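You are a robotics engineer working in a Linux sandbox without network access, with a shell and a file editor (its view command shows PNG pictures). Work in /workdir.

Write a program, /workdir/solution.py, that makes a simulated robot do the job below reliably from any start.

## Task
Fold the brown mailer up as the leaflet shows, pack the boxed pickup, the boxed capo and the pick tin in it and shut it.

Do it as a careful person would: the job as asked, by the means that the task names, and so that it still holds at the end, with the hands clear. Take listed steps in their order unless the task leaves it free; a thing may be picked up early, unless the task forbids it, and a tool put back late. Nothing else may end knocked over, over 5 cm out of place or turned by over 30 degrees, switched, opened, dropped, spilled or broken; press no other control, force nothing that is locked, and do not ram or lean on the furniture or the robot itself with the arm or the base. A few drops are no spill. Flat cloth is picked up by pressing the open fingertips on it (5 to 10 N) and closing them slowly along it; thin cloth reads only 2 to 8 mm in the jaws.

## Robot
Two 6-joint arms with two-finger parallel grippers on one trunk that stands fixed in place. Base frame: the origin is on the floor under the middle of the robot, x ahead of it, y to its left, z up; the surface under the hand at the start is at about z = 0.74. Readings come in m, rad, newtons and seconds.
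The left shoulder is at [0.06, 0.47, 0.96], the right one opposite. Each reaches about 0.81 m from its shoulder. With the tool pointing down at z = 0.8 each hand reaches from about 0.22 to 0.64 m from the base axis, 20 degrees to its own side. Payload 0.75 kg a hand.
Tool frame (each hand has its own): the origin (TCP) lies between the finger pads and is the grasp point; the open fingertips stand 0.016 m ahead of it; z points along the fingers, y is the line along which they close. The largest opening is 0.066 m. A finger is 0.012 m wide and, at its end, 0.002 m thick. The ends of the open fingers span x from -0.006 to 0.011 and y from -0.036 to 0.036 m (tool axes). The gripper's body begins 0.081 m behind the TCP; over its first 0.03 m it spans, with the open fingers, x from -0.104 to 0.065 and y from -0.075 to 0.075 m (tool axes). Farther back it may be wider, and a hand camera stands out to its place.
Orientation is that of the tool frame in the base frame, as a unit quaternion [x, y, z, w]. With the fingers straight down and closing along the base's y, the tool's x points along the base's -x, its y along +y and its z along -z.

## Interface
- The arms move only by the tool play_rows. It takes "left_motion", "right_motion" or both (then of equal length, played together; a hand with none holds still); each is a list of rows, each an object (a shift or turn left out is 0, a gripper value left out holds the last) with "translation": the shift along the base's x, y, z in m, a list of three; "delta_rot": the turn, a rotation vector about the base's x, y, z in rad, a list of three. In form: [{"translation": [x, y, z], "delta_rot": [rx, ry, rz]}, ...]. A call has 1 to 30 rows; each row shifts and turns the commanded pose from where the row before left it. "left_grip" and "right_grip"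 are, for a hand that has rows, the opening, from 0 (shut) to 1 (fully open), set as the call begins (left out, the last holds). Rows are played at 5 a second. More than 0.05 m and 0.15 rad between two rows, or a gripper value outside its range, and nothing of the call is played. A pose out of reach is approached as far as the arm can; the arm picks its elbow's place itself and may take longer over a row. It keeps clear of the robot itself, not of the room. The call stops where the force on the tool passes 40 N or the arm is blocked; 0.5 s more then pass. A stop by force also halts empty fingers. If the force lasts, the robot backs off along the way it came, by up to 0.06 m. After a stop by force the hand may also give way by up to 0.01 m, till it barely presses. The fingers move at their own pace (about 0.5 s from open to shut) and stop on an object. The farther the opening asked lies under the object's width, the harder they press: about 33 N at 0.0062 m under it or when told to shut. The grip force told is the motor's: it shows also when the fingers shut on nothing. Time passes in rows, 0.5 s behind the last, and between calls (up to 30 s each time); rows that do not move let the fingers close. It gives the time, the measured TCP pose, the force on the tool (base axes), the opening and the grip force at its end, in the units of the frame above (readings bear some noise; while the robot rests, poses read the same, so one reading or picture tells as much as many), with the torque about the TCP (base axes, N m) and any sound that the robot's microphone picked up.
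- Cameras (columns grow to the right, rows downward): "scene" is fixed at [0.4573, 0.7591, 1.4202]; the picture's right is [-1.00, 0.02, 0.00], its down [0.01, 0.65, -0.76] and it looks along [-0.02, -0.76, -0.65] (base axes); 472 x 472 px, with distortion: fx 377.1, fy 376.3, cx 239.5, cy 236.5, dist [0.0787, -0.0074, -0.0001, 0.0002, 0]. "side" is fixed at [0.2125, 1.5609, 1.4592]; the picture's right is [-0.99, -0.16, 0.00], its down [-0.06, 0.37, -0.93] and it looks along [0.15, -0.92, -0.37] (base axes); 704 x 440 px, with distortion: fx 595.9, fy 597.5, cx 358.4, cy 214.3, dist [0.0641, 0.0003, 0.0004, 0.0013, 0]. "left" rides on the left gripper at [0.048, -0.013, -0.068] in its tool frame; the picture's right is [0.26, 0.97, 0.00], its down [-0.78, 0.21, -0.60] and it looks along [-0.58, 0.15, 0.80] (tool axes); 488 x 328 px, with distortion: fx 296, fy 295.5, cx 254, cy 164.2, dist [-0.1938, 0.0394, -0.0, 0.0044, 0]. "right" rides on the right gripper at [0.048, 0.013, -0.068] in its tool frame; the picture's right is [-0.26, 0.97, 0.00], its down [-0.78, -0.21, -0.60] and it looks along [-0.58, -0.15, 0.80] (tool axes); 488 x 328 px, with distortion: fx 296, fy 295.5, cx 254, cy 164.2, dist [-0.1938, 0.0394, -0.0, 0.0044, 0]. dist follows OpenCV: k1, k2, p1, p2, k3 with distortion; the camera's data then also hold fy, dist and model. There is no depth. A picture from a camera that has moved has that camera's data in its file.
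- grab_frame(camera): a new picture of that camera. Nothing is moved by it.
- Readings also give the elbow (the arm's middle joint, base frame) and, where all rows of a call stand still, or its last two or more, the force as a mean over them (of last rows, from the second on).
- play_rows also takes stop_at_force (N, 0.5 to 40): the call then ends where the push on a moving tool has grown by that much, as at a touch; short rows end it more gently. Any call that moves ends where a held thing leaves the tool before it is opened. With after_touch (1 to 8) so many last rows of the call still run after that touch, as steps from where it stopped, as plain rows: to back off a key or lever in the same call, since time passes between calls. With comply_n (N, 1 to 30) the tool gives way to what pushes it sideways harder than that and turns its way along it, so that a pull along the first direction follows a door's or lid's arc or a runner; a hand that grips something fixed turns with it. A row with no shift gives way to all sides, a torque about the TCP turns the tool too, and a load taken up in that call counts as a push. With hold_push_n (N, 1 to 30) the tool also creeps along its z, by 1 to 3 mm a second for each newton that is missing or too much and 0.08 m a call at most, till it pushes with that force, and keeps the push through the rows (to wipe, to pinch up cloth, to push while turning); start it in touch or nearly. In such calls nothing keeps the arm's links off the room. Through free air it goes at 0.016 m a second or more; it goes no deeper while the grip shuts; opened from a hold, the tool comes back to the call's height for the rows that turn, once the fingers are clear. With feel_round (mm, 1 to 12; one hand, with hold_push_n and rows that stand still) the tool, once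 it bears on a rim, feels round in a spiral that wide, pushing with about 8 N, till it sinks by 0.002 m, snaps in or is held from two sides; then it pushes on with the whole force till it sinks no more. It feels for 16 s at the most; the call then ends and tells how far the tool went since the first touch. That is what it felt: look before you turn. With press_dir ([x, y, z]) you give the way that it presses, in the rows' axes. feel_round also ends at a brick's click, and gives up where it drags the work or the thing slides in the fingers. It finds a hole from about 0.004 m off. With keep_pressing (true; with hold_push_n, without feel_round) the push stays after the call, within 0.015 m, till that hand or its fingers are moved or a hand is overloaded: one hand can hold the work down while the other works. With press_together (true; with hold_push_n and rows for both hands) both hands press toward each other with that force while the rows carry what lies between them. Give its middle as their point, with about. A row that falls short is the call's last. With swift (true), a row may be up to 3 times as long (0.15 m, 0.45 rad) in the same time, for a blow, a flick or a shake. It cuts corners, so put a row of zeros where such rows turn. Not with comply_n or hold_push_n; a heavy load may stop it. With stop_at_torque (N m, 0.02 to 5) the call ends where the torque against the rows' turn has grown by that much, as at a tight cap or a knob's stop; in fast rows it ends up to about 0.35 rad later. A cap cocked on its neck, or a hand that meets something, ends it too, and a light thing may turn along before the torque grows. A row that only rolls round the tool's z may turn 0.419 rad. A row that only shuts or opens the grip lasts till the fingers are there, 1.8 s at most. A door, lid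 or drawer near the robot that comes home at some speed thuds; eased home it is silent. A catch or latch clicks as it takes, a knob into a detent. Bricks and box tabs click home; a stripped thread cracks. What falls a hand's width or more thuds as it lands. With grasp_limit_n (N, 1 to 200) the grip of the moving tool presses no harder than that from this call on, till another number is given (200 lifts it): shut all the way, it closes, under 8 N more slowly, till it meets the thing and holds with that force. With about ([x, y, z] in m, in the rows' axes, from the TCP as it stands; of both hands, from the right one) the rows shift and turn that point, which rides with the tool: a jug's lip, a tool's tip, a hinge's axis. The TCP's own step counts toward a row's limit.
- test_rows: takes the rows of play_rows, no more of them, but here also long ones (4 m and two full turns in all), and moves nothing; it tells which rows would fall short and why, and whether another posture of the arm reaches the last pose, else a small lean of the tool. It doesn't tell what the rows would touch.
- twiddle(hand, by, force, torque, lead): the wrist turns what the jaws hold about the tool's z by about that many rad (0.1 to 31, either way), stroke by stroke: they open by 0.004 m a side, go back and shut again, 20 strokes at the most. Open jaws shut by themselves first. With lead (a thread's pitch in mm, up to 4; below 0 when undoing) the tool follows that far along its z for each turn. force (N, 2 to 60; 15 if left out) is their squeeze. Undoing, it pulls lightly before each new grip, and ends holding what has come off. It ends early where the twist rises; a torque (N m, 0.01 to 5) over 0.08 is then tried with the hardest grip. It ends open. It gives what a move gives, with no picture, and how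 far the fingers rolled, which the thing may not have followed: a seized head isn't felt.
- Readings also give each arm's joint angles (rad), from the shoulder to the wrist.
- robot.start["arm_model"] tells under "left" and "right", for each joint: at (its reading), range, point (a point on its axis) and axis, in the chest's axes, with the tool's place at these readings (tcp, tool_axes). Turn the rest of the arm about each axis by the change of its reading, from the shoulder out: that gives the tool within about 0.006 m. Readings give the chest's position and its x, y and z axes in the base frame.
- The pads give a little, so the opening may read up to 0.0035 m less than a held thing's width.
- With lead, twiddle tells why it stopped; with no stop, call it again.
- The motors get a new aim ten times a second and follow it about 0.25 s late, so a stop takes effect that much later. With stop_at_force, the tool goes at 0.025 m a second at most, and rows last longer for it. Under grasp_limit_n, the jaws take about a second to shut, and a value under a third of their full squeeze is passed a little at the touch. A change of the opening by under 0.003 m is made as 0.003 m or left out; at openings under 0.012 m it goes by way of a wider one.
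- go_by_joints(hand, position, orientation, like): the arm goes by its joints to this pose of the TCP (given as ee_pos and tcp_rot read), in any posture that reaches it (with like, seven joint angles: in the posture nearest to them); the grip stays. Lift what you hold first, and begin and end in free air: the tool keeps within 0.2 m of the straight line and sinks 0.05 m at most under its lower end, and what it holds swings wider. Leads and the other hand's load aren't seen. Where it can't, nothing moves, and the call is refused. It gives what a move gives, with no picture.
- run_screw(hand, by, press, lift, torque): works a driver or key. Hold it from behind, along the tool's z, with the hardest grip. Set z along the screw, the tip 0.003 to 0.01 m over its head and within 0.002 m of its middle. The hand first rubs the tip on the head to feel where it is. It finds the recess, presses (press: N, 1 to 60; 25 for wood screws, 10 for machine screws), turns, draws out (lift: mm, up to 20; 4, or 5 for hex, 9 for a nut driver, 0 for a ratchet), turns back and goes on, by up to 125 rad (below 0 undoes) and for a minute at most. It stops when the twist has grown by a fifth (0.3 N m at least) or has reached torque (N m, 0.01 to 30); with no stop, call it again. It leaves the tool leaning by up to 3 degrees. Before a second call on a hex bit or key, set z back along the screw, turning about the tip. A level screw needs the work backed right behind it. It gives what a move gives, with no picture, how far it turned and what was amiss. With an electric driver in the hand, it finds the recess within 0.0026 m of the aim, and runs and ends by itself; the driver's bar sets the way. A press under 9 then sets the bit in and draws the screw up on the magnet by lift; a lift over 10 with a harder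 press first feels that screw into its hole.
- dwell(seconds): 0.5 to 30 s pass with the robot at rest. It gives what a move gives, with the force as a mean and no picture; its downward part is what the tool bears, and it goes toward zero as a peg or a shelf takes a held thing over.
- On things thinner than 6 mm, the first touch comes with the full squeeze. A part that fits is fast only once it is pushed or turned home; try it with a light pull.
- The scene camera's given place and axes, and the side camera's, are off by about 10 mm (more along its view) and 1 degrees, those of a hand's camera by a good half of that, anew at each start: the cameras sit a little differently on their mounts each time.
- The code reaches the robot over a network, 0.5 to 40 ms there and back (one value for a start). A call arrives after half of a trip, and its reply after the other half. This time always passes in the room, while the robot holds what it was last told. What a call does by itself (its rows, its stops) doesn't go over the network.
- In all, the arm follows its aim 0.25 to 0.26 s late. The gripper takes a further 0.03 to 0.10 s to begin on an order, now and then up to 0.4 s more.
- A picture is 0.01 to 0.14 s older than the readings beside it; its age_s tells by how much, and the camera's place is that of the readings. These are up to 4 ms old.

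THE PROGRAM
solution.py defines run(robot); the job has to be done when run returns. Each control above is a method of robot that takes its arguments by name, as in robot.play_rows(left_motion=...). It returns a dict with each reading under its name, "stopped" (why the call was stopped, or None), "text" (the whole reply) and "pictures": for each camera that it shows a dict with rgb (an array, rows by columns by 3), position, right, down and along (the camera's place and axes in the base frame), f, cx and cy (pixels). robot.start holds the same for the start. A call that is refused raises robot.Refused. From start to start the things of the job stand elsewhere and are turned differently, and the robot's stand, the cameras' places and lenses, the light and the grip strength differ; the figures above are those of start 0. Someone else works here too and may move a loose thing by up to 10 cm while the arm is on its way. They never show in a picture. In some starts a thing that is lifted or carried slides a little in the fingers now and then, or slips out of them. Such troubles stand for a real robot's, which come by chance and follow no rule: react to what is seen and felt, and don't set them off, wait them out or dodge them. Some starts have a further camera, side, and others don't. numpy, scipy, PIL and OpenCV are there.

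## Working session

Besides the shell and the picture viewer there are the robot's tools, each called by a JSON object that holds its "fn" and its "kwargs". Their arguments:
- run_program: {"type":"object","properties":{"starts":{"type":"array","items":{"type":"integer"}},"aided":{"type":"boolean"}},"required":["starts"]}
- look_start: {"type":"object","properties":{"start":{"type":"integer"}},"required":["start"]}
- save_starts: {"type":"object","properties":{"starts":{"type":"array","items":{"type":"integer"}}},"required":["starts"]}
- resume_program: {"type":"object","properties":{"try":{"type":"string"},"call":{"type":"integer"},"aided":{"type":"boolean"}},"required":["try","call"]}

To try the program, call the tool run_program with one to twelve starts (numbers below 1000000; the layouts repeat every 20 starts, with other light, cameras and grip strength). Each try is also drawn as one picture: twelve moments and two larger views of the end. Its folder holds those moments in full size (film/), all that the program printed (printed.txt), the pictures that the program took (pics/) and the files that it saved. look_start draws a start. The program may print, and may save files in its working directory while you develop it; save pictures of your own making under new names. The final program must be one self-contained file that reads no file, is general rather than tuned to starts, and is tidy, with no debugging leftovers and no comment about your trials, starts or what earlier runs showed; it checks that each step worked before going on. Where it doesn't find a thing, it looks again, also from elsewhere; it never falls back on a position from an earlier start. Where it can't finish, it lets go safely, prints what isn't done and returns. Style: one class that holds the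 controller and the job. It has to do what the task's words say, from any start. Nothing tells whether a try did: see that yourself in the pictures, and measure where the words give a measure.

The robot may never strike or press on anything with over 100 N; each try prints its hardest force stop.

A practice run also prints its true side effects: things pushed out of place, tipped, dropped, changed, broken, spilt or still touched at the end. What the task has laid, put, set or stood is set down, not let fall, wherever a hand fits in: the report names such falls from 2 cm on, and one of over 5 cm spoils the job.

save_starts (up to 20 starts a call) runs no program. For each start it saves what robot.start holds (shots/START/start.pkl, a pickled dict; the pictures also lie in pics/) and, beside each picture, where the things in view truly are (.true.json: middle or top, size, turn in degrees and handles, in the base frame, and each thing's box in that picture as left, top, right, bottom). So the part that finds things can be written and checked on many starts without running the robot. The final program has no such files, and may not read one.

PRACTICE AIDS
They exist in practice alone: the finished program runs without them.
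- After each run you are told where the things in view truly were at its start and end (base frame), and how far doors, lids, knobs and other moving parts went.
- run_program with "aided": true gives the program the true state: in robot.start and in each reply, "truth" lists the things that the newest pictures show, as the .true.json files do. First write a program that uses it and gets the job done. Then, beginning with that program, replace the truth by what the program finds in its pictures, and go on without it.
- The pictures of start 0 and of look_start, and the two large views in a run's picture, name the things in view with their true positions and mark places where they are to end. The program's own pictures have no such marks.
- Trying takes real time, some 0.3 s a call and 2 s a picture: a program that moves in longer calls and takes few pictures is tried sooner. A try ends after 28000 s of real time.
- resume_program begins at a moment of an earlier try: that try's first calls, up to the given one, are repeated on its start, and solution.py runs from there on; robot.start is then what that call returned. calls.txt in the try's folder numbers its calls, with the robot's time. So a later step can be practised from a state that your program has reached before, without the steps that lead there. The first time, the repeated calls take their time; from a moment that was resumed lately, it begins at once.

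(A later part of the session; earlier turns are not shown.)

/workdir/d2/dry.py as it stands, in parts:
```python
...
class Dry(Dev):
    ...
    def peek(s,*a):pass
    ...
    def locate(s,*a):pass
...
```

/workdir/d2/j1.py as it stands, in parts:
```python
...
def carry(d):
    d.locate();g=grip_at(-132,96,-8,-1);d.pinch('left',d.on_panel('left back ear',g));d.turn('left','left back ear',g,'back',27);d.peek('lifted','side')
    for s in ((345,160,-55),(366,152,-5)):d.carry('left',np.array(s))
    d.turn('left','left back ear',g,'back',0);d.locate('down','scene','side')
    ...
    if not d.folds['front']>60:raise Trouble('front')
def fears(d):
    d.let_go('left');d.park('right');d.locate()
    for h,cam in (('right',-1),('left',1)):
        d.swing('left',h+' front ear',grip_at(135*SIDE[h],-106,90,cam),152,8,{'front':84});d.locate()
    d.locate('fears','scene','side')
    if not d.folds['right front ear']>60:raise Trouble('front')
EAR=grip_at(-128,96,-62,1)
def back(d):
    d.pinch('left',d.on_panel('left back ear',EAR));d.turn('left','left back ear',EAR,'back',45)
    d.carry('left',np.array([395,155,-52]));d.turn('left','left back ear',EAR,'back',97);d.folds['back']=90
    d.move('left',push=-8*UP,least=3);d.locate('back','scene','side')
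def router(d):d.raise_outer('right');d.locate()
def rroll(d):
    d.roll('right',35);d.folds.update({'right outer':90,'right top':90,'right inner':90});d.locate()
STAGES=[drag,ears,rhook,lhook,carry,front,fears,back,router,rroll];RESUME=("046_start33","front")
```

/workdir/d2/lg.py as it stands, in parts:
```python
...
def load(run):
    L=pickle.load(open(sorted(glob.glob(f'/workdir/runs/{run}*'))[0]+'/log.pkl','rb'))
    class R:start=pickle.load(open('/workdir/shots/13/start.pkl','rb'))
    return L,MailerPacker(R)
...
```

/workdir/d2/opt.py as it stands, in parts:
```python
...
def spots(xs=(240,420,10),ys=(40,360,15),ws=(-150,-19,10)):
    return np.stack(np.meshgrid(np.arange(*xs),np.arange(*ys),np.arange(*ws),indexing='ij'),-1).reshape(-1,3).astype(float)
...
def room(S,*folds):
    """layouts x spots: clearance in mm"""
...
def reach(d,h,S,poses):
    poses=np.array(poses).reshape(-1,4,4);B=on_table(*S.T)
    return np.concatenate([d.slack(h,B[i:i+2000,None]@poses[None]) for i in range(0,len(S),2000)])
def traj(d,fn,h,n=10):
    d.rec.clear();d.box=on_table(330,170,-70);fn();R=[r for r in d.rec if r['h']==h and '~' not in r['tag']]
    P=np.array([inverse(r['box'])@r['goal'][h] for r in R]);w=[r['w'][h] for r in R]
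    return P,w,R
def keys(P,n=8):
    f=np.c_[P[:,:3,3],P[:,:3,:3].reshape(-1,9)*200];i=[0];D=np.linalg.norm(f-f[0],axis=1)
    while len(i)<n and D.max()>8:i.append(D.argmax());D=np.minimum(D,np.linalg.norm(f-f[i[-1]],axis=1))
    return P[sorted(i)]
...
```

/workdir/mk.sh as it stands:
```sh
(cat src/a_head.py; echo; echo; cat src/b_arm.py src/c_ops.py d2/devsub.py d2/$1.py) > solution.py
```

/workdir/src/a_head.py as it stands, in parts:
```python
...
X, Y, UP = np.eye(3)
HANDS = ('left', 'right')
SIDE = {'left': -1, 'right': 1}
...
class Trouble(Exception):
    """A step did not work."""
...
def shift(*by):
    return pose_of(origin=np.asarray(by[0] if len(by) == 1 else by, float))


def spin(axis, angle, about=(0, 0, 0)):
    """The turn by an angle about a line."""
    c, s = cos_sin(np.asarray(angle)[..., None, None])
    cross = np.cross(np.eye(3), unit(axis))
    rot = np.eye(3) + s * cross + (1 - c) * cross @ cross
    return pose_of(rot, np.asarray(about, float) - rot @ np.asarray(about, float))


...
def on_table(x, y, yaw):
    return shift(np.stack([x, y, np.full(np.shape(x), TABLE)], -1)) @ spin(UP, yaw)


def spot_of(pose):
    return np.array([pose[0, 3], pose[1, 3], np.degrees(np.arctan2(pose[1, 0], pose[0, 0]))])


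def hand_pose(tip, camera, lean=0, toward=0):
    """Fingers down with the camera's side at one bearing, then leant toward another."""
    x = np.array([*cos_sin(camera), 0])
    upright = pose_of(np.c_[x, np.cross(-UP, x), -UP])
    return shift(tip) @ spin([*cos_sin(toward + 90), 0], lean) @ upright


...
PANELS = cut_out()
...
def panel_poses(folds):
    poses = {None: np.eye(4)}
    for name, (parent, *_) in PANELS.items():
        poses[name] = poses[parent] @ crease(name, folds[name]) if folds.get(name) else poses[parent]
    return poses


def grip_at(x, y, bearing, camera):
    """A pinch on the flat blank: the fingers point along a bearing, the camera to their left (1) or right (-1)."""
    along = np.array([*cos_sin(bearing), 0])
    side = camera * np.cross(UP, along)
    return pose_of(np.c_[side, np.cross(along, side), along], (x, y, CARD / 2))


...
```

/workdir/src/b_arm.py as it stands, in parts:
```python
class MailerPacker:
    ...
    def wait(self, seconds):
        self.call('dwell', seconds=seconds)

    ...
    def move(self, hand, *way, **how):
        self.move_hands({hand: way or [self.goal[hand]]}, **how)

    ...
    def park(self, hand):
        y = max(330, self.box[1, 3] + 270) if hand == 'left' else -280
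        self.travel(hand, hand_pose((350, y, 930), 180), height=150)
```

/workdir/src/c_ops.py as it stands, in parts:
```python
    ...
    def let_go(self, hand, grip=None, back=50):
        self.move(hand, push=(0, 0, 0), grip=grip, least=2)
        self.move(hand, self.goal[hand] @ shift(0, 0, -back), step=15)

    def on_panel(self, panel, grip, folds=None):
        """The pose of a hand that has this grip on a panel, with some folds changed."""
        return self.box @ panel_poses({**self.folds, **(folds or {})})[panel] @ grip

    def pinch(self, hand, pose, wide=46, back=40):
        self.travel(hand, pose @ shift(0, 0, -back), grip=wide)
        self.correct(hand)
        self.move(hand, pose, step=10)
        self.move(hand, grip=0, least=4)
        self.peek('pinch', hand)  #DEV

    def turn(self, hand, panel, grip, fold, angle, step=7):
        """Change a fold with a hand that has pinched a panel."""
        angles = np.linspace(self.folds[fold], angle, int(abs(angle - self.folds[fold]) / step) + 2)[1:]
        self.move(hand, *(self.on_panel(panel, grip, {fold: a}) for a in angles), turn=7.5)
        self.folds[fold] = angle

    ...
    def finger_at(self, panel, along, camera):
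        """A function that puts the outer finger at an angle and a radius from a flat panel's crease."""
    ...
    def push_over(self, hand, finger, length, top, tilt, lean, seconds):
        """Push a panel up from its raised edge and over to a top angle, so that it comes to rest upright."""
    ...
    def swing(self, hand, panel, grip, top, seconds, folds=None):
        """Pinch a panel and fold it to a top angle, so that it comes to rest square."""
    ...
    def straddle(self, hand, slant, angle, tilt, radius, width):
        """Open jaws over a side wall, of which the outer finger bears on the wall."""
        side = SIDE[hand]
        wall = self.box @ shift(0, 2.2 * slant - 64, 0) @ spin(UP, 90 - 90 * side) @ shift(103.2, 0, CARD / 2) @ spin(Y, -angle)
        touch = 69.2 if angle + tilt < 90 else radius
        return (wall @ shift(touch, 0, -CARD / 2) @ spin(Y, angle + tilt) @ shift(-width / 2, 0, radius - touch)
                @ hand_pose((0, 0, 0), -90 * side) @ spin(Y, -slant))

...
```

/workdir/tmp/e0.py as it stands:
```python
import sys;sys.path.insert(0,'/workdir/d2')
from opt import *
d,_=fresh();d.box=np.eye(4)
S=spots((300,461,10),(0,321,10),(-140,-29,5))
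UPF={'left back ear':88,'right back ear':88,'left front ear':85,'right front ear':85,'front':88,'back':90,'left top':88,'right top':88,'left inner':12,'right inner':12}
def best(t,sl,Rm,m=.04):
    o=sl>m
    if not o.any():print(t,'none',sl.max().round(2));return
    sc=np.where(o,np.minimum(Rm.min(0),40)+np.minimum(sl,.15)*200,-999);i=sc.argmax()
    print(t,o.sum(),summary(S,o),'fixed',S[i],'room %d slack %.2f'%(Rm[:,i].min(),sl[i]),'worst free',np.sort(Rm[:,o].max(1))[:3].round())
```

```bash
cd /workdir; cat > tmp/o6.py <<'E'
exec(open('tmp/e0.py').read())
F={'left back ear':88,'right back ear':88,'left top':90,'right top':90,'left inner':12,'right inner':12,'back':7}
S=spots((350,411,5),(130,241,10),(-30,31,5));Rm=room(S,F,{**F,'front':80})
d.folds=dict.fromkeys(PANELS,0.);d.folds.update(F)
def fr():
    f=d.finger_at('front',(40,0),-90);d.move('right',f(5,95,42));d.push_over('right',f,69.1,160,42,42,15)
d.goal['right']=on_table(330,170,-70)@hand_pose((40,-150,20),180,42,-90);P,w,R=traj(d,fr,'right')
A={'push':reach(d,'right',S,keys(P,12)),'hold':reach(d,'left',S,[hand_pose((40,30,3),180,40,100)])}
G={**F,'front':80}
for h in HANDS:
    r=[]
    for cam in (1,-1):
      for sl in range(-15,16,5):
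        g=grip_at(135*SIDE[h],-106,90+sl,cam);P=[panel_poses({**G,h+' front ear':a})[h+' front ear']@g for a in np.linspace(-13,152,6)];P=[P[0]@shift(0,0,-40)]+P
        r.append(reach(d,'left',S,P))
    A[h]=np.max(r,0)
A['carry']=reach(d,'left',S,[panel_poses({**F,'back':a})['left back ear']@grip_at(-132,96,-8,-1) for a in (0,27)])
E={b:reach(d,'left',S,[panel_poses({**F,'back':a})['left back ear']@grip_at(-128,96,b,1) for a in (0,20)]) for b in (-62,-50)}
sl=np.min(list(A.values()),0)
for i in np.argsort(-(np.minimum(sl,.15)*200+np.minimum(Rm.min(0),25)))[:12]:print(S[i],{k:round(float(v[i]),2) for k,v in {**A,**E}.items()},[(int(j),round(Rm[j,i])) for j in np.argsort(Rm[:,i])[:2]])
E
python3 tmp/o6.py
```

```text
[365. 150.  -5.] {'push': 0.11, 'hold': 0.5, 'left': 0.09, 'right': 0.08, 'carry': 0.06, -62: -0.5, -50: 0.03} [(0, 25), (1, 25)]
[360. 150.   0.] {'push': 0.07, 'hold': 0.45, 'left': 0.09, 'right': 0.1, 'carry': 0.06, -62: -0.42, -50: -0.05} [(0, 24), (1, 24)]
[365. 160.  -5.] {'push': 0.06, 'hold': 0.51, 'left': 0.09, 'right': 0.13, 'carry': 0.06, -62: -0.48, -50: 0.03} [(2, 24), (0, 25)]
[370. 150.  -5.] {'push': 0.09, 'hold': 0.51, 'left': 0.09, 'right': 0.05, 'carry': 0.06, -62: -0.08, -50: 0.06} [(2, 26), (0, 30)]
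[365. 150.   0.] {'push': 0.05, 'hold': 0.45, 'left': 0.09, 'right': 0.08, 'carry': 0.06, -62: -0.44, -50: -0.03} [(4, 27), (0, 29)]
[365. 150. -10.] {'push': 0.15, 'hold': 0.56, 'left': 0.08, 'right': 0.09, 'carry': 0.08, -62: -0.01, -50: 0.11} [(2, 18), (0, 22)]
[360. 140.   0.] {'push': 0.11, 'hold': 0.44, 'left': 0.09, 'right': 0.04, 'carry': 0.06, -62: -0.43, -50: -0.05} [(0, 24), (1, 24)]
[360. 150.  -5.] {'push': 0.12, 'hold': 0.5, 'left': 0.09, 'right': 0.11, 'carry': 0.06, -62: -0.48, -50: 0.01} [(0, 20), (1, 20)]
[360. 160.  -5.] {'push': 0.08, 'hold': 0.51, 'left': 0.09, 'right': 0.15, 'carry': 0.06, -62: -0.47, -50: 0.01} [(0, 20), (1, 20)]
[355. 150.   0.] {'push': 0.09, 'hold': 0.45, 'left': 0.09, 'right': 0.13, 'carry': 0.06, -62: -0.4, -50: -0.08} [(0, 19), (1, 19)]
[355. 140.   0.] {'push': 0.13, 'hold': 0.44, 'left': 0.09, 'right': 0.07, 'carry': 0.06, -62: -0.42, -50: -0.08} [(0, 19), (1, 19)]
[360. 150. -10.] {'push': 0.17, 'hold': 0.55, 'left': 0.08, 'right': 0.11, 'carry': 0.07, -62: -0.03, -50: 0.08} [(0, 17), (1, 17)]
```

```bash
cd /workdir; python3 - <<'E'
s=open('d2/j1.py').read()
s=s.replace("    d.let_go('left');d.park('right');d.locate()\n    for h,cam in (('right',-1),('left',1)):","    d.park('right');d.carry('left',np.array([366,172,spot_of(d.box)[2]]));d.let_go('left');d.locate()\n    for h,b,cam in (('right',81,-1),('left',90,1)):").replace('-106,90,cam','-106,b,cam').replace('-128,96,-62','-128,96,-53').replace('366,152,-5','366,148,-7').replace('[395,155,-52]','[405,155,-54]').replace('RESUME=(','RESUME=None and (')
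open('d2/j1.py','w').write(s)
E
sh mk.sh j1; python3 d2/dry.py -v fears back router roll; sed -i 's/RESUME=None and /RESUME=/' d2/j1.py; sh mk.sh j1
```

```text
fears:27 swing l   f+:F=0 f+:RFE=0 f-:F=0 f-:RFE=0 f+:LI=8 f+:LFE=0 f-:LFE=0 f-:LI=9
back:32 pinch l   f+:LBE=0
back:32 turn l   f+:LBE=0
back:33 turn l slack 0.04  f+:LBE=0 f-:LFE=2 house:F=9 f+:LFE=2 rail:LI=7
back:34 move l slack 0.04  house:F=9 f+:LFE=2 f+:LBE=0 rail:LI=7
router:35 raise_outer r  (26, 'rail', 'rail') rail:F=5 f+:RI=0 f-:RI=0 f+:RFE=5
rroll:37 roll~ r   house:T=8
rroll:37 roll r  (30, 'rail', 'rail') f-:RO=0 f-:RT=0 f+:RI=0 f-:RI=0 f-:RFE=0 f-:RBE=0 cam:F=4 f+:RFE=0 f+:RBE=0 cam:RFE=6
calls 265
```

{"fn": "resume_program", "kwargs": {"try": "046_start33", "call": 310, "aided": true}}

```text
start 33: the program ran to its end; ended at 495 s after 26 calls; force stops 0; side effects: order box left inner is still touched; picture: runs/048_start33/film.png
truly, at the start (base frame, m): brown mailer middle [0.318, 0.037, 0.741], turned -68.0 degrees; boxed pickup middle [0.357, -0.29, 0.76], turned -87.0 degrees; brown mailer inside top [0.321, 0.038, 0.743], turned -68.0 degrees; boxed capo middle [0.511, -0.283, 0.758], turned -87.0 degrees; pick tin middle [0.434, -0.286, 0.757], turned -87.0 degrees; brown mailer back wall middle [0.407, 0.073, 0.741], turned to -0.0 degrees (shut 90.0, open 0.0); brown mailer front wall middle [0.229, 0.001, 0.741], turned to 0.0 degrees (shut 90.0, open 0.0); brown mailer right outer wall middle [0.369, -0.091, 0.741], turned to 0.0 degrees (shut 90.0, open 0.0); brown mailer right back ear middle [0.453, -0.046, 0.741], turned to 0.0 degrees (shut 90.0, open 0.0); brown mailer left back ear middle [0.358, 0.19, 0.741], turned to 0.0 degrees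 (shut 90.0, open 0.0); brown mailer left outer wall middle [0.266, 0.165, 0.741], turned to 0.0 degrees (shut 90.0, open 0.0); brown mailer lid middle [0.495, 0.108, 0.741], turned to -0.0 degrees (shut 90.0, open 0.0); brown mailer right wall top middle [0.383, -0.126, 0.741], turned to 0.0 degrees (shut 90.0, open 0.0); brown mailer right front ear middle [0.277, -0.117, 0.741], turned to -0.0 degrees (shut 90.0, open 0.0); red goods board middle [0.432, -0.287, 0.744], turned -87.0 degrees; brown mailer left front ear middle [0.182, 0.12, 0.741], turned to -0.0 degrees (shut 90.0, open 0.0)
truly, at the end (base frame, m): brown mailer middle [0.34, 0.081, 0.746], turned 41.0 degrees; boxed pickup middle [0.357, -0.29, 0.76], turned -87.0 degrees; brown mailer inside top [0.338, 0.084, 0.748], turned 41.0 degrees; boxed capo middle [0.511, -0.283, 0.758], turned -87.0 degrees; pick tin middle [0.434, -0.286, 0.757], turned -87.0 degrees; brown mailer left front ear middle [0.29, -0.055, 0.784], turned to -12.9 degrees (shut 90.0, open 0.0); brown mailer left inner wall middle [0.214, -0.024, 0.786], turned to 10.8 degrees (shut 90.0, open 0.0); brown mailer left outer wall middle [0.236, -0.009, 0.747], turned to 0.2 degrees (shut 90.0, open 0.0); brown mailer left wall top middle [0.21, -0.031, 0.75], turned to 91.9 degrees (shut 90.0, open 0.0); brown mailer front wall middle [0.382, 0.033, 0.785], turned to 81.2 degrees (shut 90.0, open 0.0); brown mailer left back ear middle [0.203, 0.087, 0.77], turned to 89.7 degrees (shut 90.0, open 0.0); red goods board middle [0.432, -0.287, 0.744], turned -87.0 degrees; brown mailer back wall middle [0.277, 0.153, 0.742], turned to 5.4 degrees (shut 90.0, open 0.0); brown mailer right front ear middle [0.457, 0.126, 0.786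], turned to 50.5 degrees (shut 90.0, open 0.0); brown mailer left lid wing middle [0.126, 0.148, 0.742], turned to 0.0 degrees (shut 90.0, open 0.0); brown mailer right back ear middle [0.354, 0.217, 0.77], turned to 91.9 degrees (shut 90.0, open 0.0)
truly, parts that move: brown mailer back wall turns from 90 (shut) to 0 (open) degrees: -0 at the start, -0 to 6.7 on the way, 5.4 at the end; brown mailer front wall turns from 90 (shut) to 0 (open) degrees: 0 at the start, 0 to 82.7 on the way, 81.2 at the end; brown mailer right outer wall turns from 90 (shut) to 0 (open) degrees: 0 at the start, 0 to 0.1 on the way, 0 at the end; brown mailer right back ear turns from 90 (shut) to 0 (open) degrees: 0 at the start, 0 to 92 on the way, 91.9 at the end; brown mailer left back ear turns from 90 (shut) to 0 (open) degrees: 0 at the start, 0 to 89.7 on the way, 89.7 at the end; brown mailer left outer wall turns from 90 (shut) to 0 (open) degrees: 0 at the start, 0 to 0.7 on the way, 0.2 at the end; brown mailer lid turns from 90 (shut) to 0 (open) degrees: -0 at the start, -0.7 to -0 on the way, -0.7 at the end; brown mailer right wall top turns from 90 (shut) to 0 (open) degrees: 0 at the start, 0 to 90.7 on the way, 90.5 at the end
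316 at: box[-3. -6.  0.] tilt6 
323 pinch: box[-1. -1. -1.] tilt3 F=75 w1.8 e[-3.  1. -8.]
325 top: box[-17. -86.  43.] tilt3 F=83 RFE=108 w1.8 e[-1.  1. -5.]
330 free: box[-19. -86.  44.] tilt5 RFE=50 w25.2 e[-2. -0. -2.]
331 at: box[-19. -86.  44.] tilt5 
TROUBLE 332 the left hand cannot reach [293. -69. 837.] ['fears', 'swing', 'pinch', 'travel', 'move', 'move_hands']
336 end: box[-0. -0. -0.] tilt5  w25.2 e[-1.  4. -3.] w36.0 e[-1. -3.  2.]
```

```bash
cd /workdir; cat > tmp/o7.py <<'E'
exec(open('tmp/e0.py').read())
G={**UPF,'back':45,'front':82}
Rm=room(S,G)
Hl=reach(d,'left',S,[panel_poses(G)['left back ear']@grip_at(-128,96,-53,1)])
H9=reach(d,'left',S,[panel_poses(UPF)['left back ear']@grip_at(-128,96,-53,1)])
roll=reach(d,'right',S,[d.straddle('right',35,a,t,52,66) for a,t in zip((25,60,90,90),(48,45,15,0))])
g=grip_at(216,8,180,1)@spin(Y,-45);out=reach(d,'right',S,[panel_poses({**UPF,'right outer':o,'right top':t})['right inner']@g for o,t in ((0,88),(68,43))])
best('R',np.min([H9,roll,out],0),np.load('tmp/Rup.npy'))
for h in HANDS:
  for cam in (1,-1):
    for sl in (0,10,20,30):
        g=grip_at(142*SIDE[h],-106,90-sl*SIDE[h],cam);P=[panel_poses({**G,h+' front ear':a})[h+' front ear']@g for a in np.linspace(-13,152,6)];P=[P[0]@shift(0,0,-40)]+P
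        r=reach(d,h,S,P);t=f'{h} cam_x{P[1][0,0]*SIDE[h]:.0f} sl{sl}'
        if h=='right':
            best(t,np.minimum(r,Hl),Rm)
            k=np.min([r,Hl,H9,roll,out],0)
            if k.max()>.04:best('     +R',k,Rm)
E
python3 tmp/o7.py
```

```text
R 622 x:390..460 y:0..170 w:-80..-30 fixed [420. 140. -50.] room 14 slack 0.12 worst free [28. 34. 37.]
right cam_x-1 sl0 2733 x:300..460 y:0..180 w:-95..-30 fixed [300. 170. -75.] room 21 slack 0.09 worst free [26. 35. 43.]
     +R 430 x:390..460 y:0..130 w:-80..-30 fixed [440.  70. -55.] room -21 slack 0.16 worst free [-10.   5.  10.]
right cam_x-1 sl10 3614 x:300..460 y:0..210 w:-95..-30 fixed [330. 190. -65.] room 34 slack 0.16 worst free [44. 55. 67.]
     +R 607 x:390..460 y:0..160 w:-80..-30 fixed [410. 140. -45.] room 21 slack 0.04 worst free [22. 34. 34.]
right cam_x-1 sl20 2947 x:300..460 y:0..190 w:-95..-30 fixed [390. 110. -30.] room 23 slack 0.15 worst free [40. 55. 56.]
     +R 533 x:390..460 y:0..140 w:-80..-30 fixed [430. 100. -50.] room -4 slack 0.17 worst free [13. 21. 26.]
right cam_x-1 sl30 1771 x:300..460 y:0..160 w:-95..-30 fixed [380. 110. -30.] room 19 slack 0.14 worst free [32. 37. 43.]
     +R 344 x:390..460 y:0..110 w:-80..-30 fixed [430.  90. -45.] room -4 slack 0.10 worst free [ 1. 13. 16.]
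right cam_x1 sl0 1032 x:300..460 y:0..170 w:-140..-85 fixed [300. 160. -90.] room 12 slack 0.08 worst free [24. 33. 42.]
right cam_x1 sl10 1373 x:300..460 y:0..200 w:-140..-85 fixed [300. 190. -95.] room 40 slack 0.05 worst free [43. 51. 63.]
right cam_x1 sl20 128 x:390..450 y:0..120 w:-110..-90 fixed [410. 100. -95.] room -39 slack 0.12 worst free [-27. -27.  -9.]
right cam_x1 sl30 21 x:340..450 y:0..60 w:-95..-50 fixed [440.  40. -95.] room -64 slack 0.12 worst free [-49. -42. -41.]
```

```bash
cd /workdir; python3 - <<'E'
s=open('d2/j1.py').read()
s=s[:s.index('def fears')]+'''LBE='left back ear'
def fears(d):
    d.park('right');d.let_go('left');d.locate();g=grip_at(-130,96,-35,1)
    d.pinch('left',d.on_panel(LBE,g));d.turn('left',LBE,g,'back',75);d.peek('up','side');d.wait(3);d.turn('left',LBE,g,'back',42)
    d.carry('left',np.array([335,180,-66]));d.locate()
    d.swing('right','right front ear',grip_at(139,-106,80,-1),152,8,{'front':84});d.park('right');d.locate()
    if not d.folds['right front ear']>60:raise Trouble('front')
    d.carry('left',np.array([392,158,-52]));d.let_go('left',30);d.locate('fears','scene','side')
EAR=grip_at(-134,96,-70,1)
def back(d):
    d.pinch('left',d.on_panel(LBE,EAR));d.turn('left',LBE,EAR,'back',97);d.folds['back']=90
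    d.move('left',push=-8*UP,least=3);d.locate('back','scene','side')
'''+s[s.index('def router'):].replace('RESUME=(','RESUME=None and (')
open('d2/j1.py','w').write(s)
E
sh mk.sh j1; python3 d2/dry.py -v fears back router roll; sed -i 's/RESUME=None and /RESUME=/' d2/j1.py; sh mk.sh j1
```

```text
fears:27 pinch l   f+:LBE=0
    [-99.  42.  42.] [-1.12 -0.68  1.45  0.35  1.44  0.4 ] plat 9
fears:27 turn l slack -0.02  f+:LBE=0 f+:B=0 cam:L=0 cam:LW=0
    [132. -62.  85.] [ 1.13 -0.21  0.17 -0.13  1.73 -0.87] plat 76
fears:29 swing~ r slack -0.04  
    [ 74. -37.  49.] [ 1.15 -0.39  0.66 -0.08  1.05 -3.12] plat 57
fears:29 swing r slack -0.06  f-:RI=9 f+:RFE=0 f+:RI=10 f-:F=2 f-:RFE=0
back:34 pinch l   cam:L=5 cam:LW=5 f+:LBE=0
back:34 turn l   f+:LBE=0
back:35 move l   f+:LBE=0
router:36 raise_outer r  (26, 'rail', 'rail') rail:F=5 f+:RI=0 f-:RI=0 f+:RFE=5
rroll:38 roll~ r   house:T=8
rroll:38 roll r  (30, 'rail', 'rail') f-:RO=0 f-:RT=0 f+:RI=0 f-:RI=0 f-:RFE=0 f-:RBE=0 cam:F=4 f+:RBE=0 f+:RFE=0 cam:RFE=6
calls 266
```

```bash
cd /workdir; ls; cat mk.sh; wc -l src/*.py d2/*.py; cat src/a_head.py
```

```text
d2
dev
mk.sh
pics
runs
shots
solution.py
src
start0
tmp
(cat src/a_head.py; echo; echo; cat src/b_arm.py src/c_ops.py d2/devsub.py d2/$1.py) > solution.py
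  146 src/a_head.py
  202 src/b_arm.py
  192 src/c_ops.py
   10 d2/ang.py
   65 d2/devsub.py
   76 d2/dry.py
   39 d2/j1.py
   30 d2/j2.py
   13 d2/lg.py
   62 d2/opt.py
   20 d2/sheet.py
   13 d2/tt.py
  868 total
"""Fold a roll-end mailer from its flat blank, pack three goods in it and shut it.

Lengths are in mm and angles in degrees, but joint angles in rad. A pose is a 4 x 4 matrix; a hand's
pose has the tool's axes and its origin between the fingertips. The mailer's frame lies on the table
under the middle of its floor, with y toward the lid.
"""
import cv2
import numpy as np
from scipy.spatial.transform import Rotation

X, Y, UP = np.eye(3)
HANDS = ('left', 'right')
SIDE = {'left': -1, 'right': 1}
OTHER = {'left': 'right', 'right': 'left'}
TABLE = 740.0
OPEN = 66.0


class Trouble(Exception):
    """A step did not work."""


def unit(v):
    v = np.asarray(v, float)
    return v / np.linalg.norm(v, axis=-1, keepdims=True)


def cos_sin(angle):
    return np.cos(np.radians(angle)), np.sin(np.radians(angle))


def pose_of(rot=np.eye(3), origin=(0, 0, 0)):
    shape = np.broadcast_shapes(np.shape(rot)[:-2], np.shape(origin)[:-1])
    pose = np.zeros(shape + (4, 4))
    pose[..., :3, :3], pose[..., :3, 3], pose[..., 3, 3] = rot, origin, 1
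    return pose


def shift(*by):
    return pose_of(origin=np.asarray(by[0] if len(by) == 1 else by, float))


def spin(axis, angle, about=(0, 0, 0)):
    """The turn by an angle about a line."""
    c, s = cos_sin(np.asarray(angle)[..., None, None])
    cross = np.cross(np.eye(3), unit(axis))
    rot = np.eye(3) + s * cross + (1 - c) * cross @ cross
    return pose_of(rot, np.asarray(about, float) - rot @ np.asarray(about, float))


def apply(pose, points):
    return np.asarray(points, float) @ np.swapaxes(pose[..., :3, :3], -1, -2) + (
        pose[..., None, :3, 3] if pose.ndim > 2 else pose[:3, 3])


def inverse(pose):
    return np.linalg.inv(pose)


def turn_between(a, b):
    return Rotation.from_matrix(b[:3, :3] @ a[:3, :3].T).as_rotvec()


def blend(a, b, part):
    rot = Rotation.from_rotvec(turn_between(a, b) * part).as_matrix() @ a[:3, :3]
    return pose_of(rot, a[:3, 3] + part * (b[:3, 3] - a[:3, 3]))


def on_table(x, y, yaw):
    return shift(np.stack([x, y, np.full(np.shape(x), TABLE)], -1)) @ spin(UP, yaw)


def spot_of(pose):
    return np.array([pose[0, 3], pose[1, 3], np.degrees(np.arctan2(pose[1, 0], pose[0, 0]))])


def hand_pose(tip, camera, lean=0, toward=0):
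    """Fingers down with the camera's side at one bearing, then leant toward another."""
    x = np.array([*cos_sin(camera), 0])
    upright = pose_of(np.c_[x, np.cross(-UP, x), -UP])
    return shift(tip) @ spin([*cos_sin(toward + 90), 0], lean) @ upright


# The blank: for each panel its parent, a point of its crease, the way it points and its outline.
def oblong(x0, x1, y0, y1):
    return [(x0, y0), (x1, y0), (x1, y1), (x0, y1)]


def cut_out():
    ear = [(100, 64.3), (153.5, 64.3), (158.5, 69), (158.5, 113), (133, 126), (100, 128.3)]
    wing = [(92.8, 133), (102, 134.5), (112, 138.7), (122, 145.5), (132, 155.5), (143, 169), (153, 183.5),
            (153, 222.3), (92.8, 243.5)]
    panels = {
        'floor': (None, (0, 0), (0, 1), oblong(-103.2, 103.2, -61.6, 61.6)),
        'front': ('floor', (0, -61.6), (0, -1), oblong(-100, 100, -130.7, -61.6)),
        'back': ('floor', (0, 61.6), (0, 1), oblong(-100, 100, 61.6, 130.5)),
        'lid': ('back', (0, 130.5), (0, 1), oblong(-92.8, 92.8, 130.5, 250.2)),
        'tuck': ('lid', (0, 250.2), (0, 1), [(-88.5, 250.2), (88.5, 250.2), (88.5, 300), (85, 308.5), (76, 312.3),
                                             (-76, 312.3), (-85, 308.5), (-88.5, 300)])}
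    for name, side in SIDE.items():
        for part, parent, crease, outline in (
                ('front ear', 'front', 100, np.multiply(ear, (1, -1))), ('back ear', 'back', 100, ear),
                ('wing', 'lid', 92.8, wing), ('outer', 'floor', 103.2, oblong(103.2, 172.4, -62.3, 62.3)),
                ('top', name + ' outer', 172.4, oblong(172.4, 179.1, -55.5, 55.5)),
                ('inner', name + ' top', 179.1, oblong(179.1, 244.5, -55.5, 55.5))):
            panels[f'{name} {part}'] = parent, (side * crease, 0), (side, 0), np.multiply(outline, (side, 1))
    return panels


PANELS = cut_out()
CARD = 3.0


def crease(name, angle):
    """What folding a panel by an angle does to it, in the axes of the flat blank."""
    _, point, way, _ = PANELS[name]
    return spin(np.cross([*way, 0], UP), angle, [*point, CARD / 2])


def panel_poses(folds):
    poses = {None: np.eye(4)}
    for name, (parent, *_) in PANELS.items():
        poses[name] = poses[parent] @ crease(name, folds[name]) if folds.get(name) else poses[parent]
    return poses


def grip_at(x, y, bearing, camera):
    """A pinch on the flat blank: the fingers point along a bearing, the camera to their left (1) or right (-1)."""
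    along = np.array([*cos_sin(bearing), 0])
    side = camera * np.cross(UP, along)
    return pose_of(np.c_[side, np.cross(along, side), along], (x, y, CARD / 2))


# The arms: waist, shoulder, elbow, forearm roll, wrist pitch and wrist roll.
TCP_TO_TIP = shift(2.5, 0, 16)
WRIST_TO_TOOL = np.array([[0, 0, 1.0], [0, 1, 0], [-1, 0, 0]])
JOINT_STIFFNESS = np.array([75, 265, 227, 14, 37, 14.0]) * 1000
JOINT_SAG = np.array([0, 0.042, 0.021, 0.07, 0.055, 0]) / 1000
JOINT_FRICTION = np.array([0.0028, 0, 0.0073, 0.0027, 0.0034, 0.003])
SHOULDER_FRICTION = 0.03 / 1000
BEYOND_REACH = -0.1
PLATFORM_EDGE, PLATFORM_TOP = 180, 833
GRIPPER_BLOCKS = np.array([((-27, -76, -118), (23, 76, -91)), ((35, -34, -108), (60, 34, -84)),
                           ((-118, -30, -153), (-27, 30, -106)), ((-35, -35, -246), (30, 35, -118))], float)
GRIPPER_CORNERS = np.array([(x, y, z) for block in GRIPPER_BLOCKS
                            for x in block[:, 0] for y in block[:, 1] for z in block[:, 2]])
```

```bash
cd /workdir; cat src/b_arm.py
```

```text
class MailerPacker:
    """The controller of both arms, and the job."""

    def __init__(self, robot):
        self.robot = robot
        self.reading = robot.start
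        self.shoulder, self.links, self.limits = {}, {}, {}
        for hand in HANDS:
            self.read_arm_model(hand, robot.start['arm_model'][hand])
        self.offset = {hand: np.zeros(6) for hand in HANDS}
        self.bias = {hand: np.zeros(6) for hand in HANDS}
        self.push = {hand: np.zeros(3) for hand in HANDS}
        self.sent, self.goal, self.aim, self.lag = {}, {}, {}, {}
        self.box = np.eye(4)
        self.folds = dict.fromkeys(PANELS, 0.0)

    # ---- kinematics

    def read_arm_model(self, hand, model):
        chest = np.array(self.reading['chest position']) * 1000
        points = np.array(model['point']) * 1000 + chest
        tcp = np.array(model['tcp']) * 1000 + chest
        self.shoulder[hand] = points[1]
        self.links[hand] = np.linalg.norm([points[3] - points[1], points[5] - points[3], tcp - points[5]], axis=1)
        tool = Rotation.from_matrix(np.transpose(model['tool_axes'])).as_matrix()
        zero = self.joints(hand, pose_of(tool, tcp) @ TCP_TO_TIP) - np.delete(model['at'], 2)
        self.limits[hand] = np.delete(model['range'], 2, axis=0) + (zero * [0, 1, 1, 0, 0, 0])[:, None]

    def joints(self, hand, pose):
        """The joint angles for poses of the fingertips; the elbow's is negative out of reach."""
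        upper, fore, tool = self.links[hand]
        wrist = (pose @ inverse(TCP_TO_TIP))[..., :3, 3] - tool * pose[..., :3, 2] - self.shoulder[hand]
        far = np.linalg.norm(wrist, axis=-1)
        bend = np.arccos(np.clip((far ** 2 - upper ** 2 - fore ** 2) / (2 * upper * fore), -1, 1))
        waist = np.arctan2(wrist[..., 1], wrist[..., 0])
        dip = -np.arcsin(wrist[..., 2] / far) - np.arctan2(fore * np.sin(bend), upper + fore * np.cos(bend))
        forearm = spin(UP, np.degrees(waist)) @ spin(Y, np.degrees(dip + bend))
        m = np.swapaxes(forearm[..., :3, :3], -1, -2) @ pose[..., :3, :3] @ WRIST_TO_TOOL.T
        return np.stack([waist, dip, bend - np.maximum(0, far - upper - fore) / 100,
                         np.arctan2(m[..., 1, 0], -m[..., 2, 0]), np.arccos(np.clip(m[..., 0, 0], -1, 1)),
                         np.arctan2(m[..., 0, 1], m[..., 0, 2])], -1)

    def chain(self, hand, joints):
        """The pose of the fingertips, and each joint's axis and place."""
        rot, place, axes, places = np.eye(3), self.shoulder[hand], [], []
        upper, fore, tool = self.links[hand]
        for axis, angle, length in zip((UP, Y, Y, X, Y, X), joints, (0, upper, fore, 0, 0, tool)):
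            axes.append(rot @ axis)
            places.append(place)
            rot = rot @ cv2.Rodrigues(axis * angle)[0]
            place = place + length * rot[:, 0]
        return pose_of(rot @ WRIST_TO_TOOL, place) @ TCP_TO_TIP, np.array(axes), np.array(places)

    def slack(self, hand, poses):
        """How much room (about in rad) a run of poses leaves to the arm's limits and to its platform."""
        q = self.joints(hand, poses)
        q[..., 5] = np.unwrap(q[..., 5], axis=-1)
        low, high = self.limits[hand].T
        corners = apply(poses, GRIPPER_CORNERS)
        platform = np.maximum(corners[..., 0] - PLATFORM_EDGE, corners[..., 2] - PLATFORM_TOP).min(-1)
        return np.min([high[1] - q[..., 1], (q[..., 2] - 0.25) / 2, high[2] - q[..., 2], 2.4 - abs(q[..., 3]),
                       high[4] - q[..., 4], q[..., 4] - 0.1, high[5] - abs(q[..., 5]), (platform - 12) / 200],
                      axis=(0, -1))

    # ---- readings

    def read_pose(self, hand):
        rot = Rotation.from_quat(self.reading[hand + '_tcp_rot']).as_matrix()
        return pose_of(rot, np.array(self.reading[hand + '_ee_pos']) * 1000) @ TCP_TO_TIP

    def read_joints(self, hand):
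        return self.joints(hand, self.read_pose(hand))

    def tip(self, hand):
        """Where the fingertips truly are."""
        return self.chain(hand, self.read_joints(hand) + self.offset[hand])[0]

    def width(self, hand):
        return self.reading[hand + '_gripper_width'] * 1000

    def call(self, control, **arguments):
        reply = getattr(self.robot, control)(**arguments)
        if 'left_ee_pos' in reply:
            self.reading = reply
        return reply

    def wait(self, seconds):
        self.call('dwell', seconds=seconds)

    # ---- motion

    def give(self, hand, joints):
        """Each joint's sag, the band in which its friction holds it, and its lever on the fingertips."""
        pose, axes, places = self.chain(hand, joints)
        weight = np.cross(axes, pose[:3, 3] - 116 * pose[:3, 2] - places)[:, 2]
        band = JOINT_FRICTION + SHOULDER_FRICTION * abs(weight) * np.eye(6)[1]
        return weight * JOINT_SAG + self.bias[hand], band, np.cross(axes, pose[:3, 3] - places)

    def resume(self, hand, sent):
        """Take up control of a hand from where it stands."""
        joints = self.read_joints(hand)
        sag, band, _ = self.give(hand, joints)
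        self.sent[hand], self.goal[hand], self.aim[hand] = sent, self.tip(hand), joints
        self.push[hand] = np.zeros(3)
        self.lag[hand] = np.clip((self.joints(hand, sent) - joints - sag) / band, -1, 1)

    def order(self, hand, pose, push):
        """The pose to send, so that the soft arm comes to a pose and pushes there with a force."""
        joints = self.joints(hand, pose) - self.offset[hand]
        sag, band, levers = self.give(hand, joints)
        aim = joints + levers @ push / JOINT_STIFFNESS
        self.lag[hand] = np.clip(self.lag[hand] + (aim - self.aim[hand]) / 0.0012, -1, 1)
        self.goal[hand], self.aim[hand], self.push[hand] = pose, aim, push
        return self.chain(hand, aim + sag + band * self.lag[hand])[0]

    def rows_to(self, hand, pose, count):
        a, b = self.sent[hand] @ inverse(TCP_TO_TIP), pose @ inverse(TCP_TO_TIP)
        self.sent[hand] = pose
        return [{'translation': ((b - a)[:3, 3] / count / 1000).tolist(),
                 'delta_rot': (turn_between(a, b) / count).tolist()}] * count

    def steps_between(self, a, b, step, turn):
        return int(np.ceil(max(np.linalg.norm((b - a)[:3, 3]) / step,
                               np.degrees(np.linalg.norm(turn_between(a, b))) / turn, 1e-6)))

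    def move_hands(self, ways, step=25, turn=6, push=None, grip=None, squeeze=None, least=1):
        """Lead one hand or both through poses, of which each has as many; a push grows along the first leg."""
        rows = {hand: [] for hand in ways}
        for leg in zip(*ways.values()):
            begin = {hand: (self.goal[hand], self.push[hand]) for hand in ways}
            count = max(least, *(self.steps_between(begin[hand][0], pose, step, turn) for hand, pose in zip(ways, leg)))
            for part in np.arange(1, count + 1) / count:
                orders = {}
                for hand, pose in zip(ways, leg):
                    start, force = begin[hand]
                    if push is not None:
                        force = force + part * (np.asarray(push, float) - force)
                    pose = blend(start, pose, part)
                    if self.slack(hand, pose[None]) < BEYOND_REACH:
                        raise Trouble(f'the {hand} hand cannot reach {pose[:3, 3].round()}')
                    orders[hand] = self.order(hand, pose, force)
                split = max(self.steps_between(self.sent[hand], pose, 46, 8.4) for hand, pose in orders.items())
                for hand, pose in orders.items():
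                    rows[hand] += self.rows_to(hand, pose, split)
        for first in range(0, len(next(iter(rows.values()))), 30):
            arguments = {hand + '_motion': rows[hand][first:first + 30] for hand in ways}
            if grip is not None:
                arguments.update({hand + '_grip': grip / OPEN for hand in ways}, grasp_limit_n=squeeze or 200)
            stopped = self.call('play_rows', **arguments)['stopped']
            if stopped:
                for hand in ways:
                    self.resume(hand, self.read_pose(hand))
                if squeeze and 'left the tool' in stopped:
                    return
                raise Trouble(f'the arm was stopped: {stopped}')

    def move(self, hand, *way, **how):
        self.move_hands({hand: way or [self.goal[hand]]}, **how)

    def correct(self, hand):
        """Take out what the model of sag and friction has missed."""
        if np.linalg.norm((self.tip(hand) - self.goal[hand])[:3, 3]) > 1:
            joints = self.read_joints(hand)
            error = self.aim[hand] - joints
            sag, band, _ = self.give(hand, joints)
            strain = self.joints(hand, self.sent[hand]) - joints - sag
            self.lag[hand] = np.where(abs(error) > 0.0015, np.sign(error), self.lag[hand])
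            short = (np.sign(error) == np.sign(strain)) & (abs(strain) > band)
            self.bias[hand] += short * 0.6 * np.clip(strain - band * self.lag[hand], -0.005, 0.005)
            self.move(hand)

    def go_home(self, hand):
        pose = hand_pose((330, -300 * SIDE[hand], 950), 180)
        tcp = pose @ inverse(TCP_TO_TIP)
        self.call('go_by_joints', hand=hand, position=(tcp[:3, 3] / 1000).tolist(),
                  orientation=Rotation.from_matrix(tcp[:3, :3]).as_quat().tolist())
        self.resume(hand, pose)

    def raised(self, hand, pose, height):
        """A pose over the given one that the arm can take, leaning more toward its shoulder if it must."""
        high = shift(UP * max(0, TABLE + height - pose[2, 3])) @ pose
        axis = np.cross(UP, self.shoulder[hand] - high[:3, 3])
        tries = np.array([spin(axis, angle, high[:3, 3]) @ high for angle in (0, 5, -5, 10, -10, 15, 20, 30, 40)])
        return tries[np.argmax(np.minimum(self.slack(hand, tries[:, None]), 0.06))]

    def travel(self, hand, pose, height=110, grip=None):
        """Go up, across and down to a pose, turning the wrist the way that its joints allow."""
        a, b = self.raised(hand, self.goal[hand], height), self.raised(hand, pose, height)
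        qa, qb = self.joints(hand, a), self.joints(hand, b)
        way = [a]
        count = int(abs(qb - qa).max() / 0.12) + 1
        for part in np.arange(1, count + 1) / count:
            rot = self.chain(hand, qa + part * (qb - qa))[0][:3, :3]
            way.append(self.raised(hand, pose_of(rot, blend(a, b, part)[:3, 3]), 0))
        self.move(hand, *way, step=40, turn=7.5, push=(0, 0, 0))
        self.move(hand, pose, step=30, grip=grip)

    def park(self, hand):
        y = max(330, self.box[1, 3] + 270) if hand == 'left' else -280
        self.travel(hand, hand_pose((350, y, 930), 180), height=150)
```

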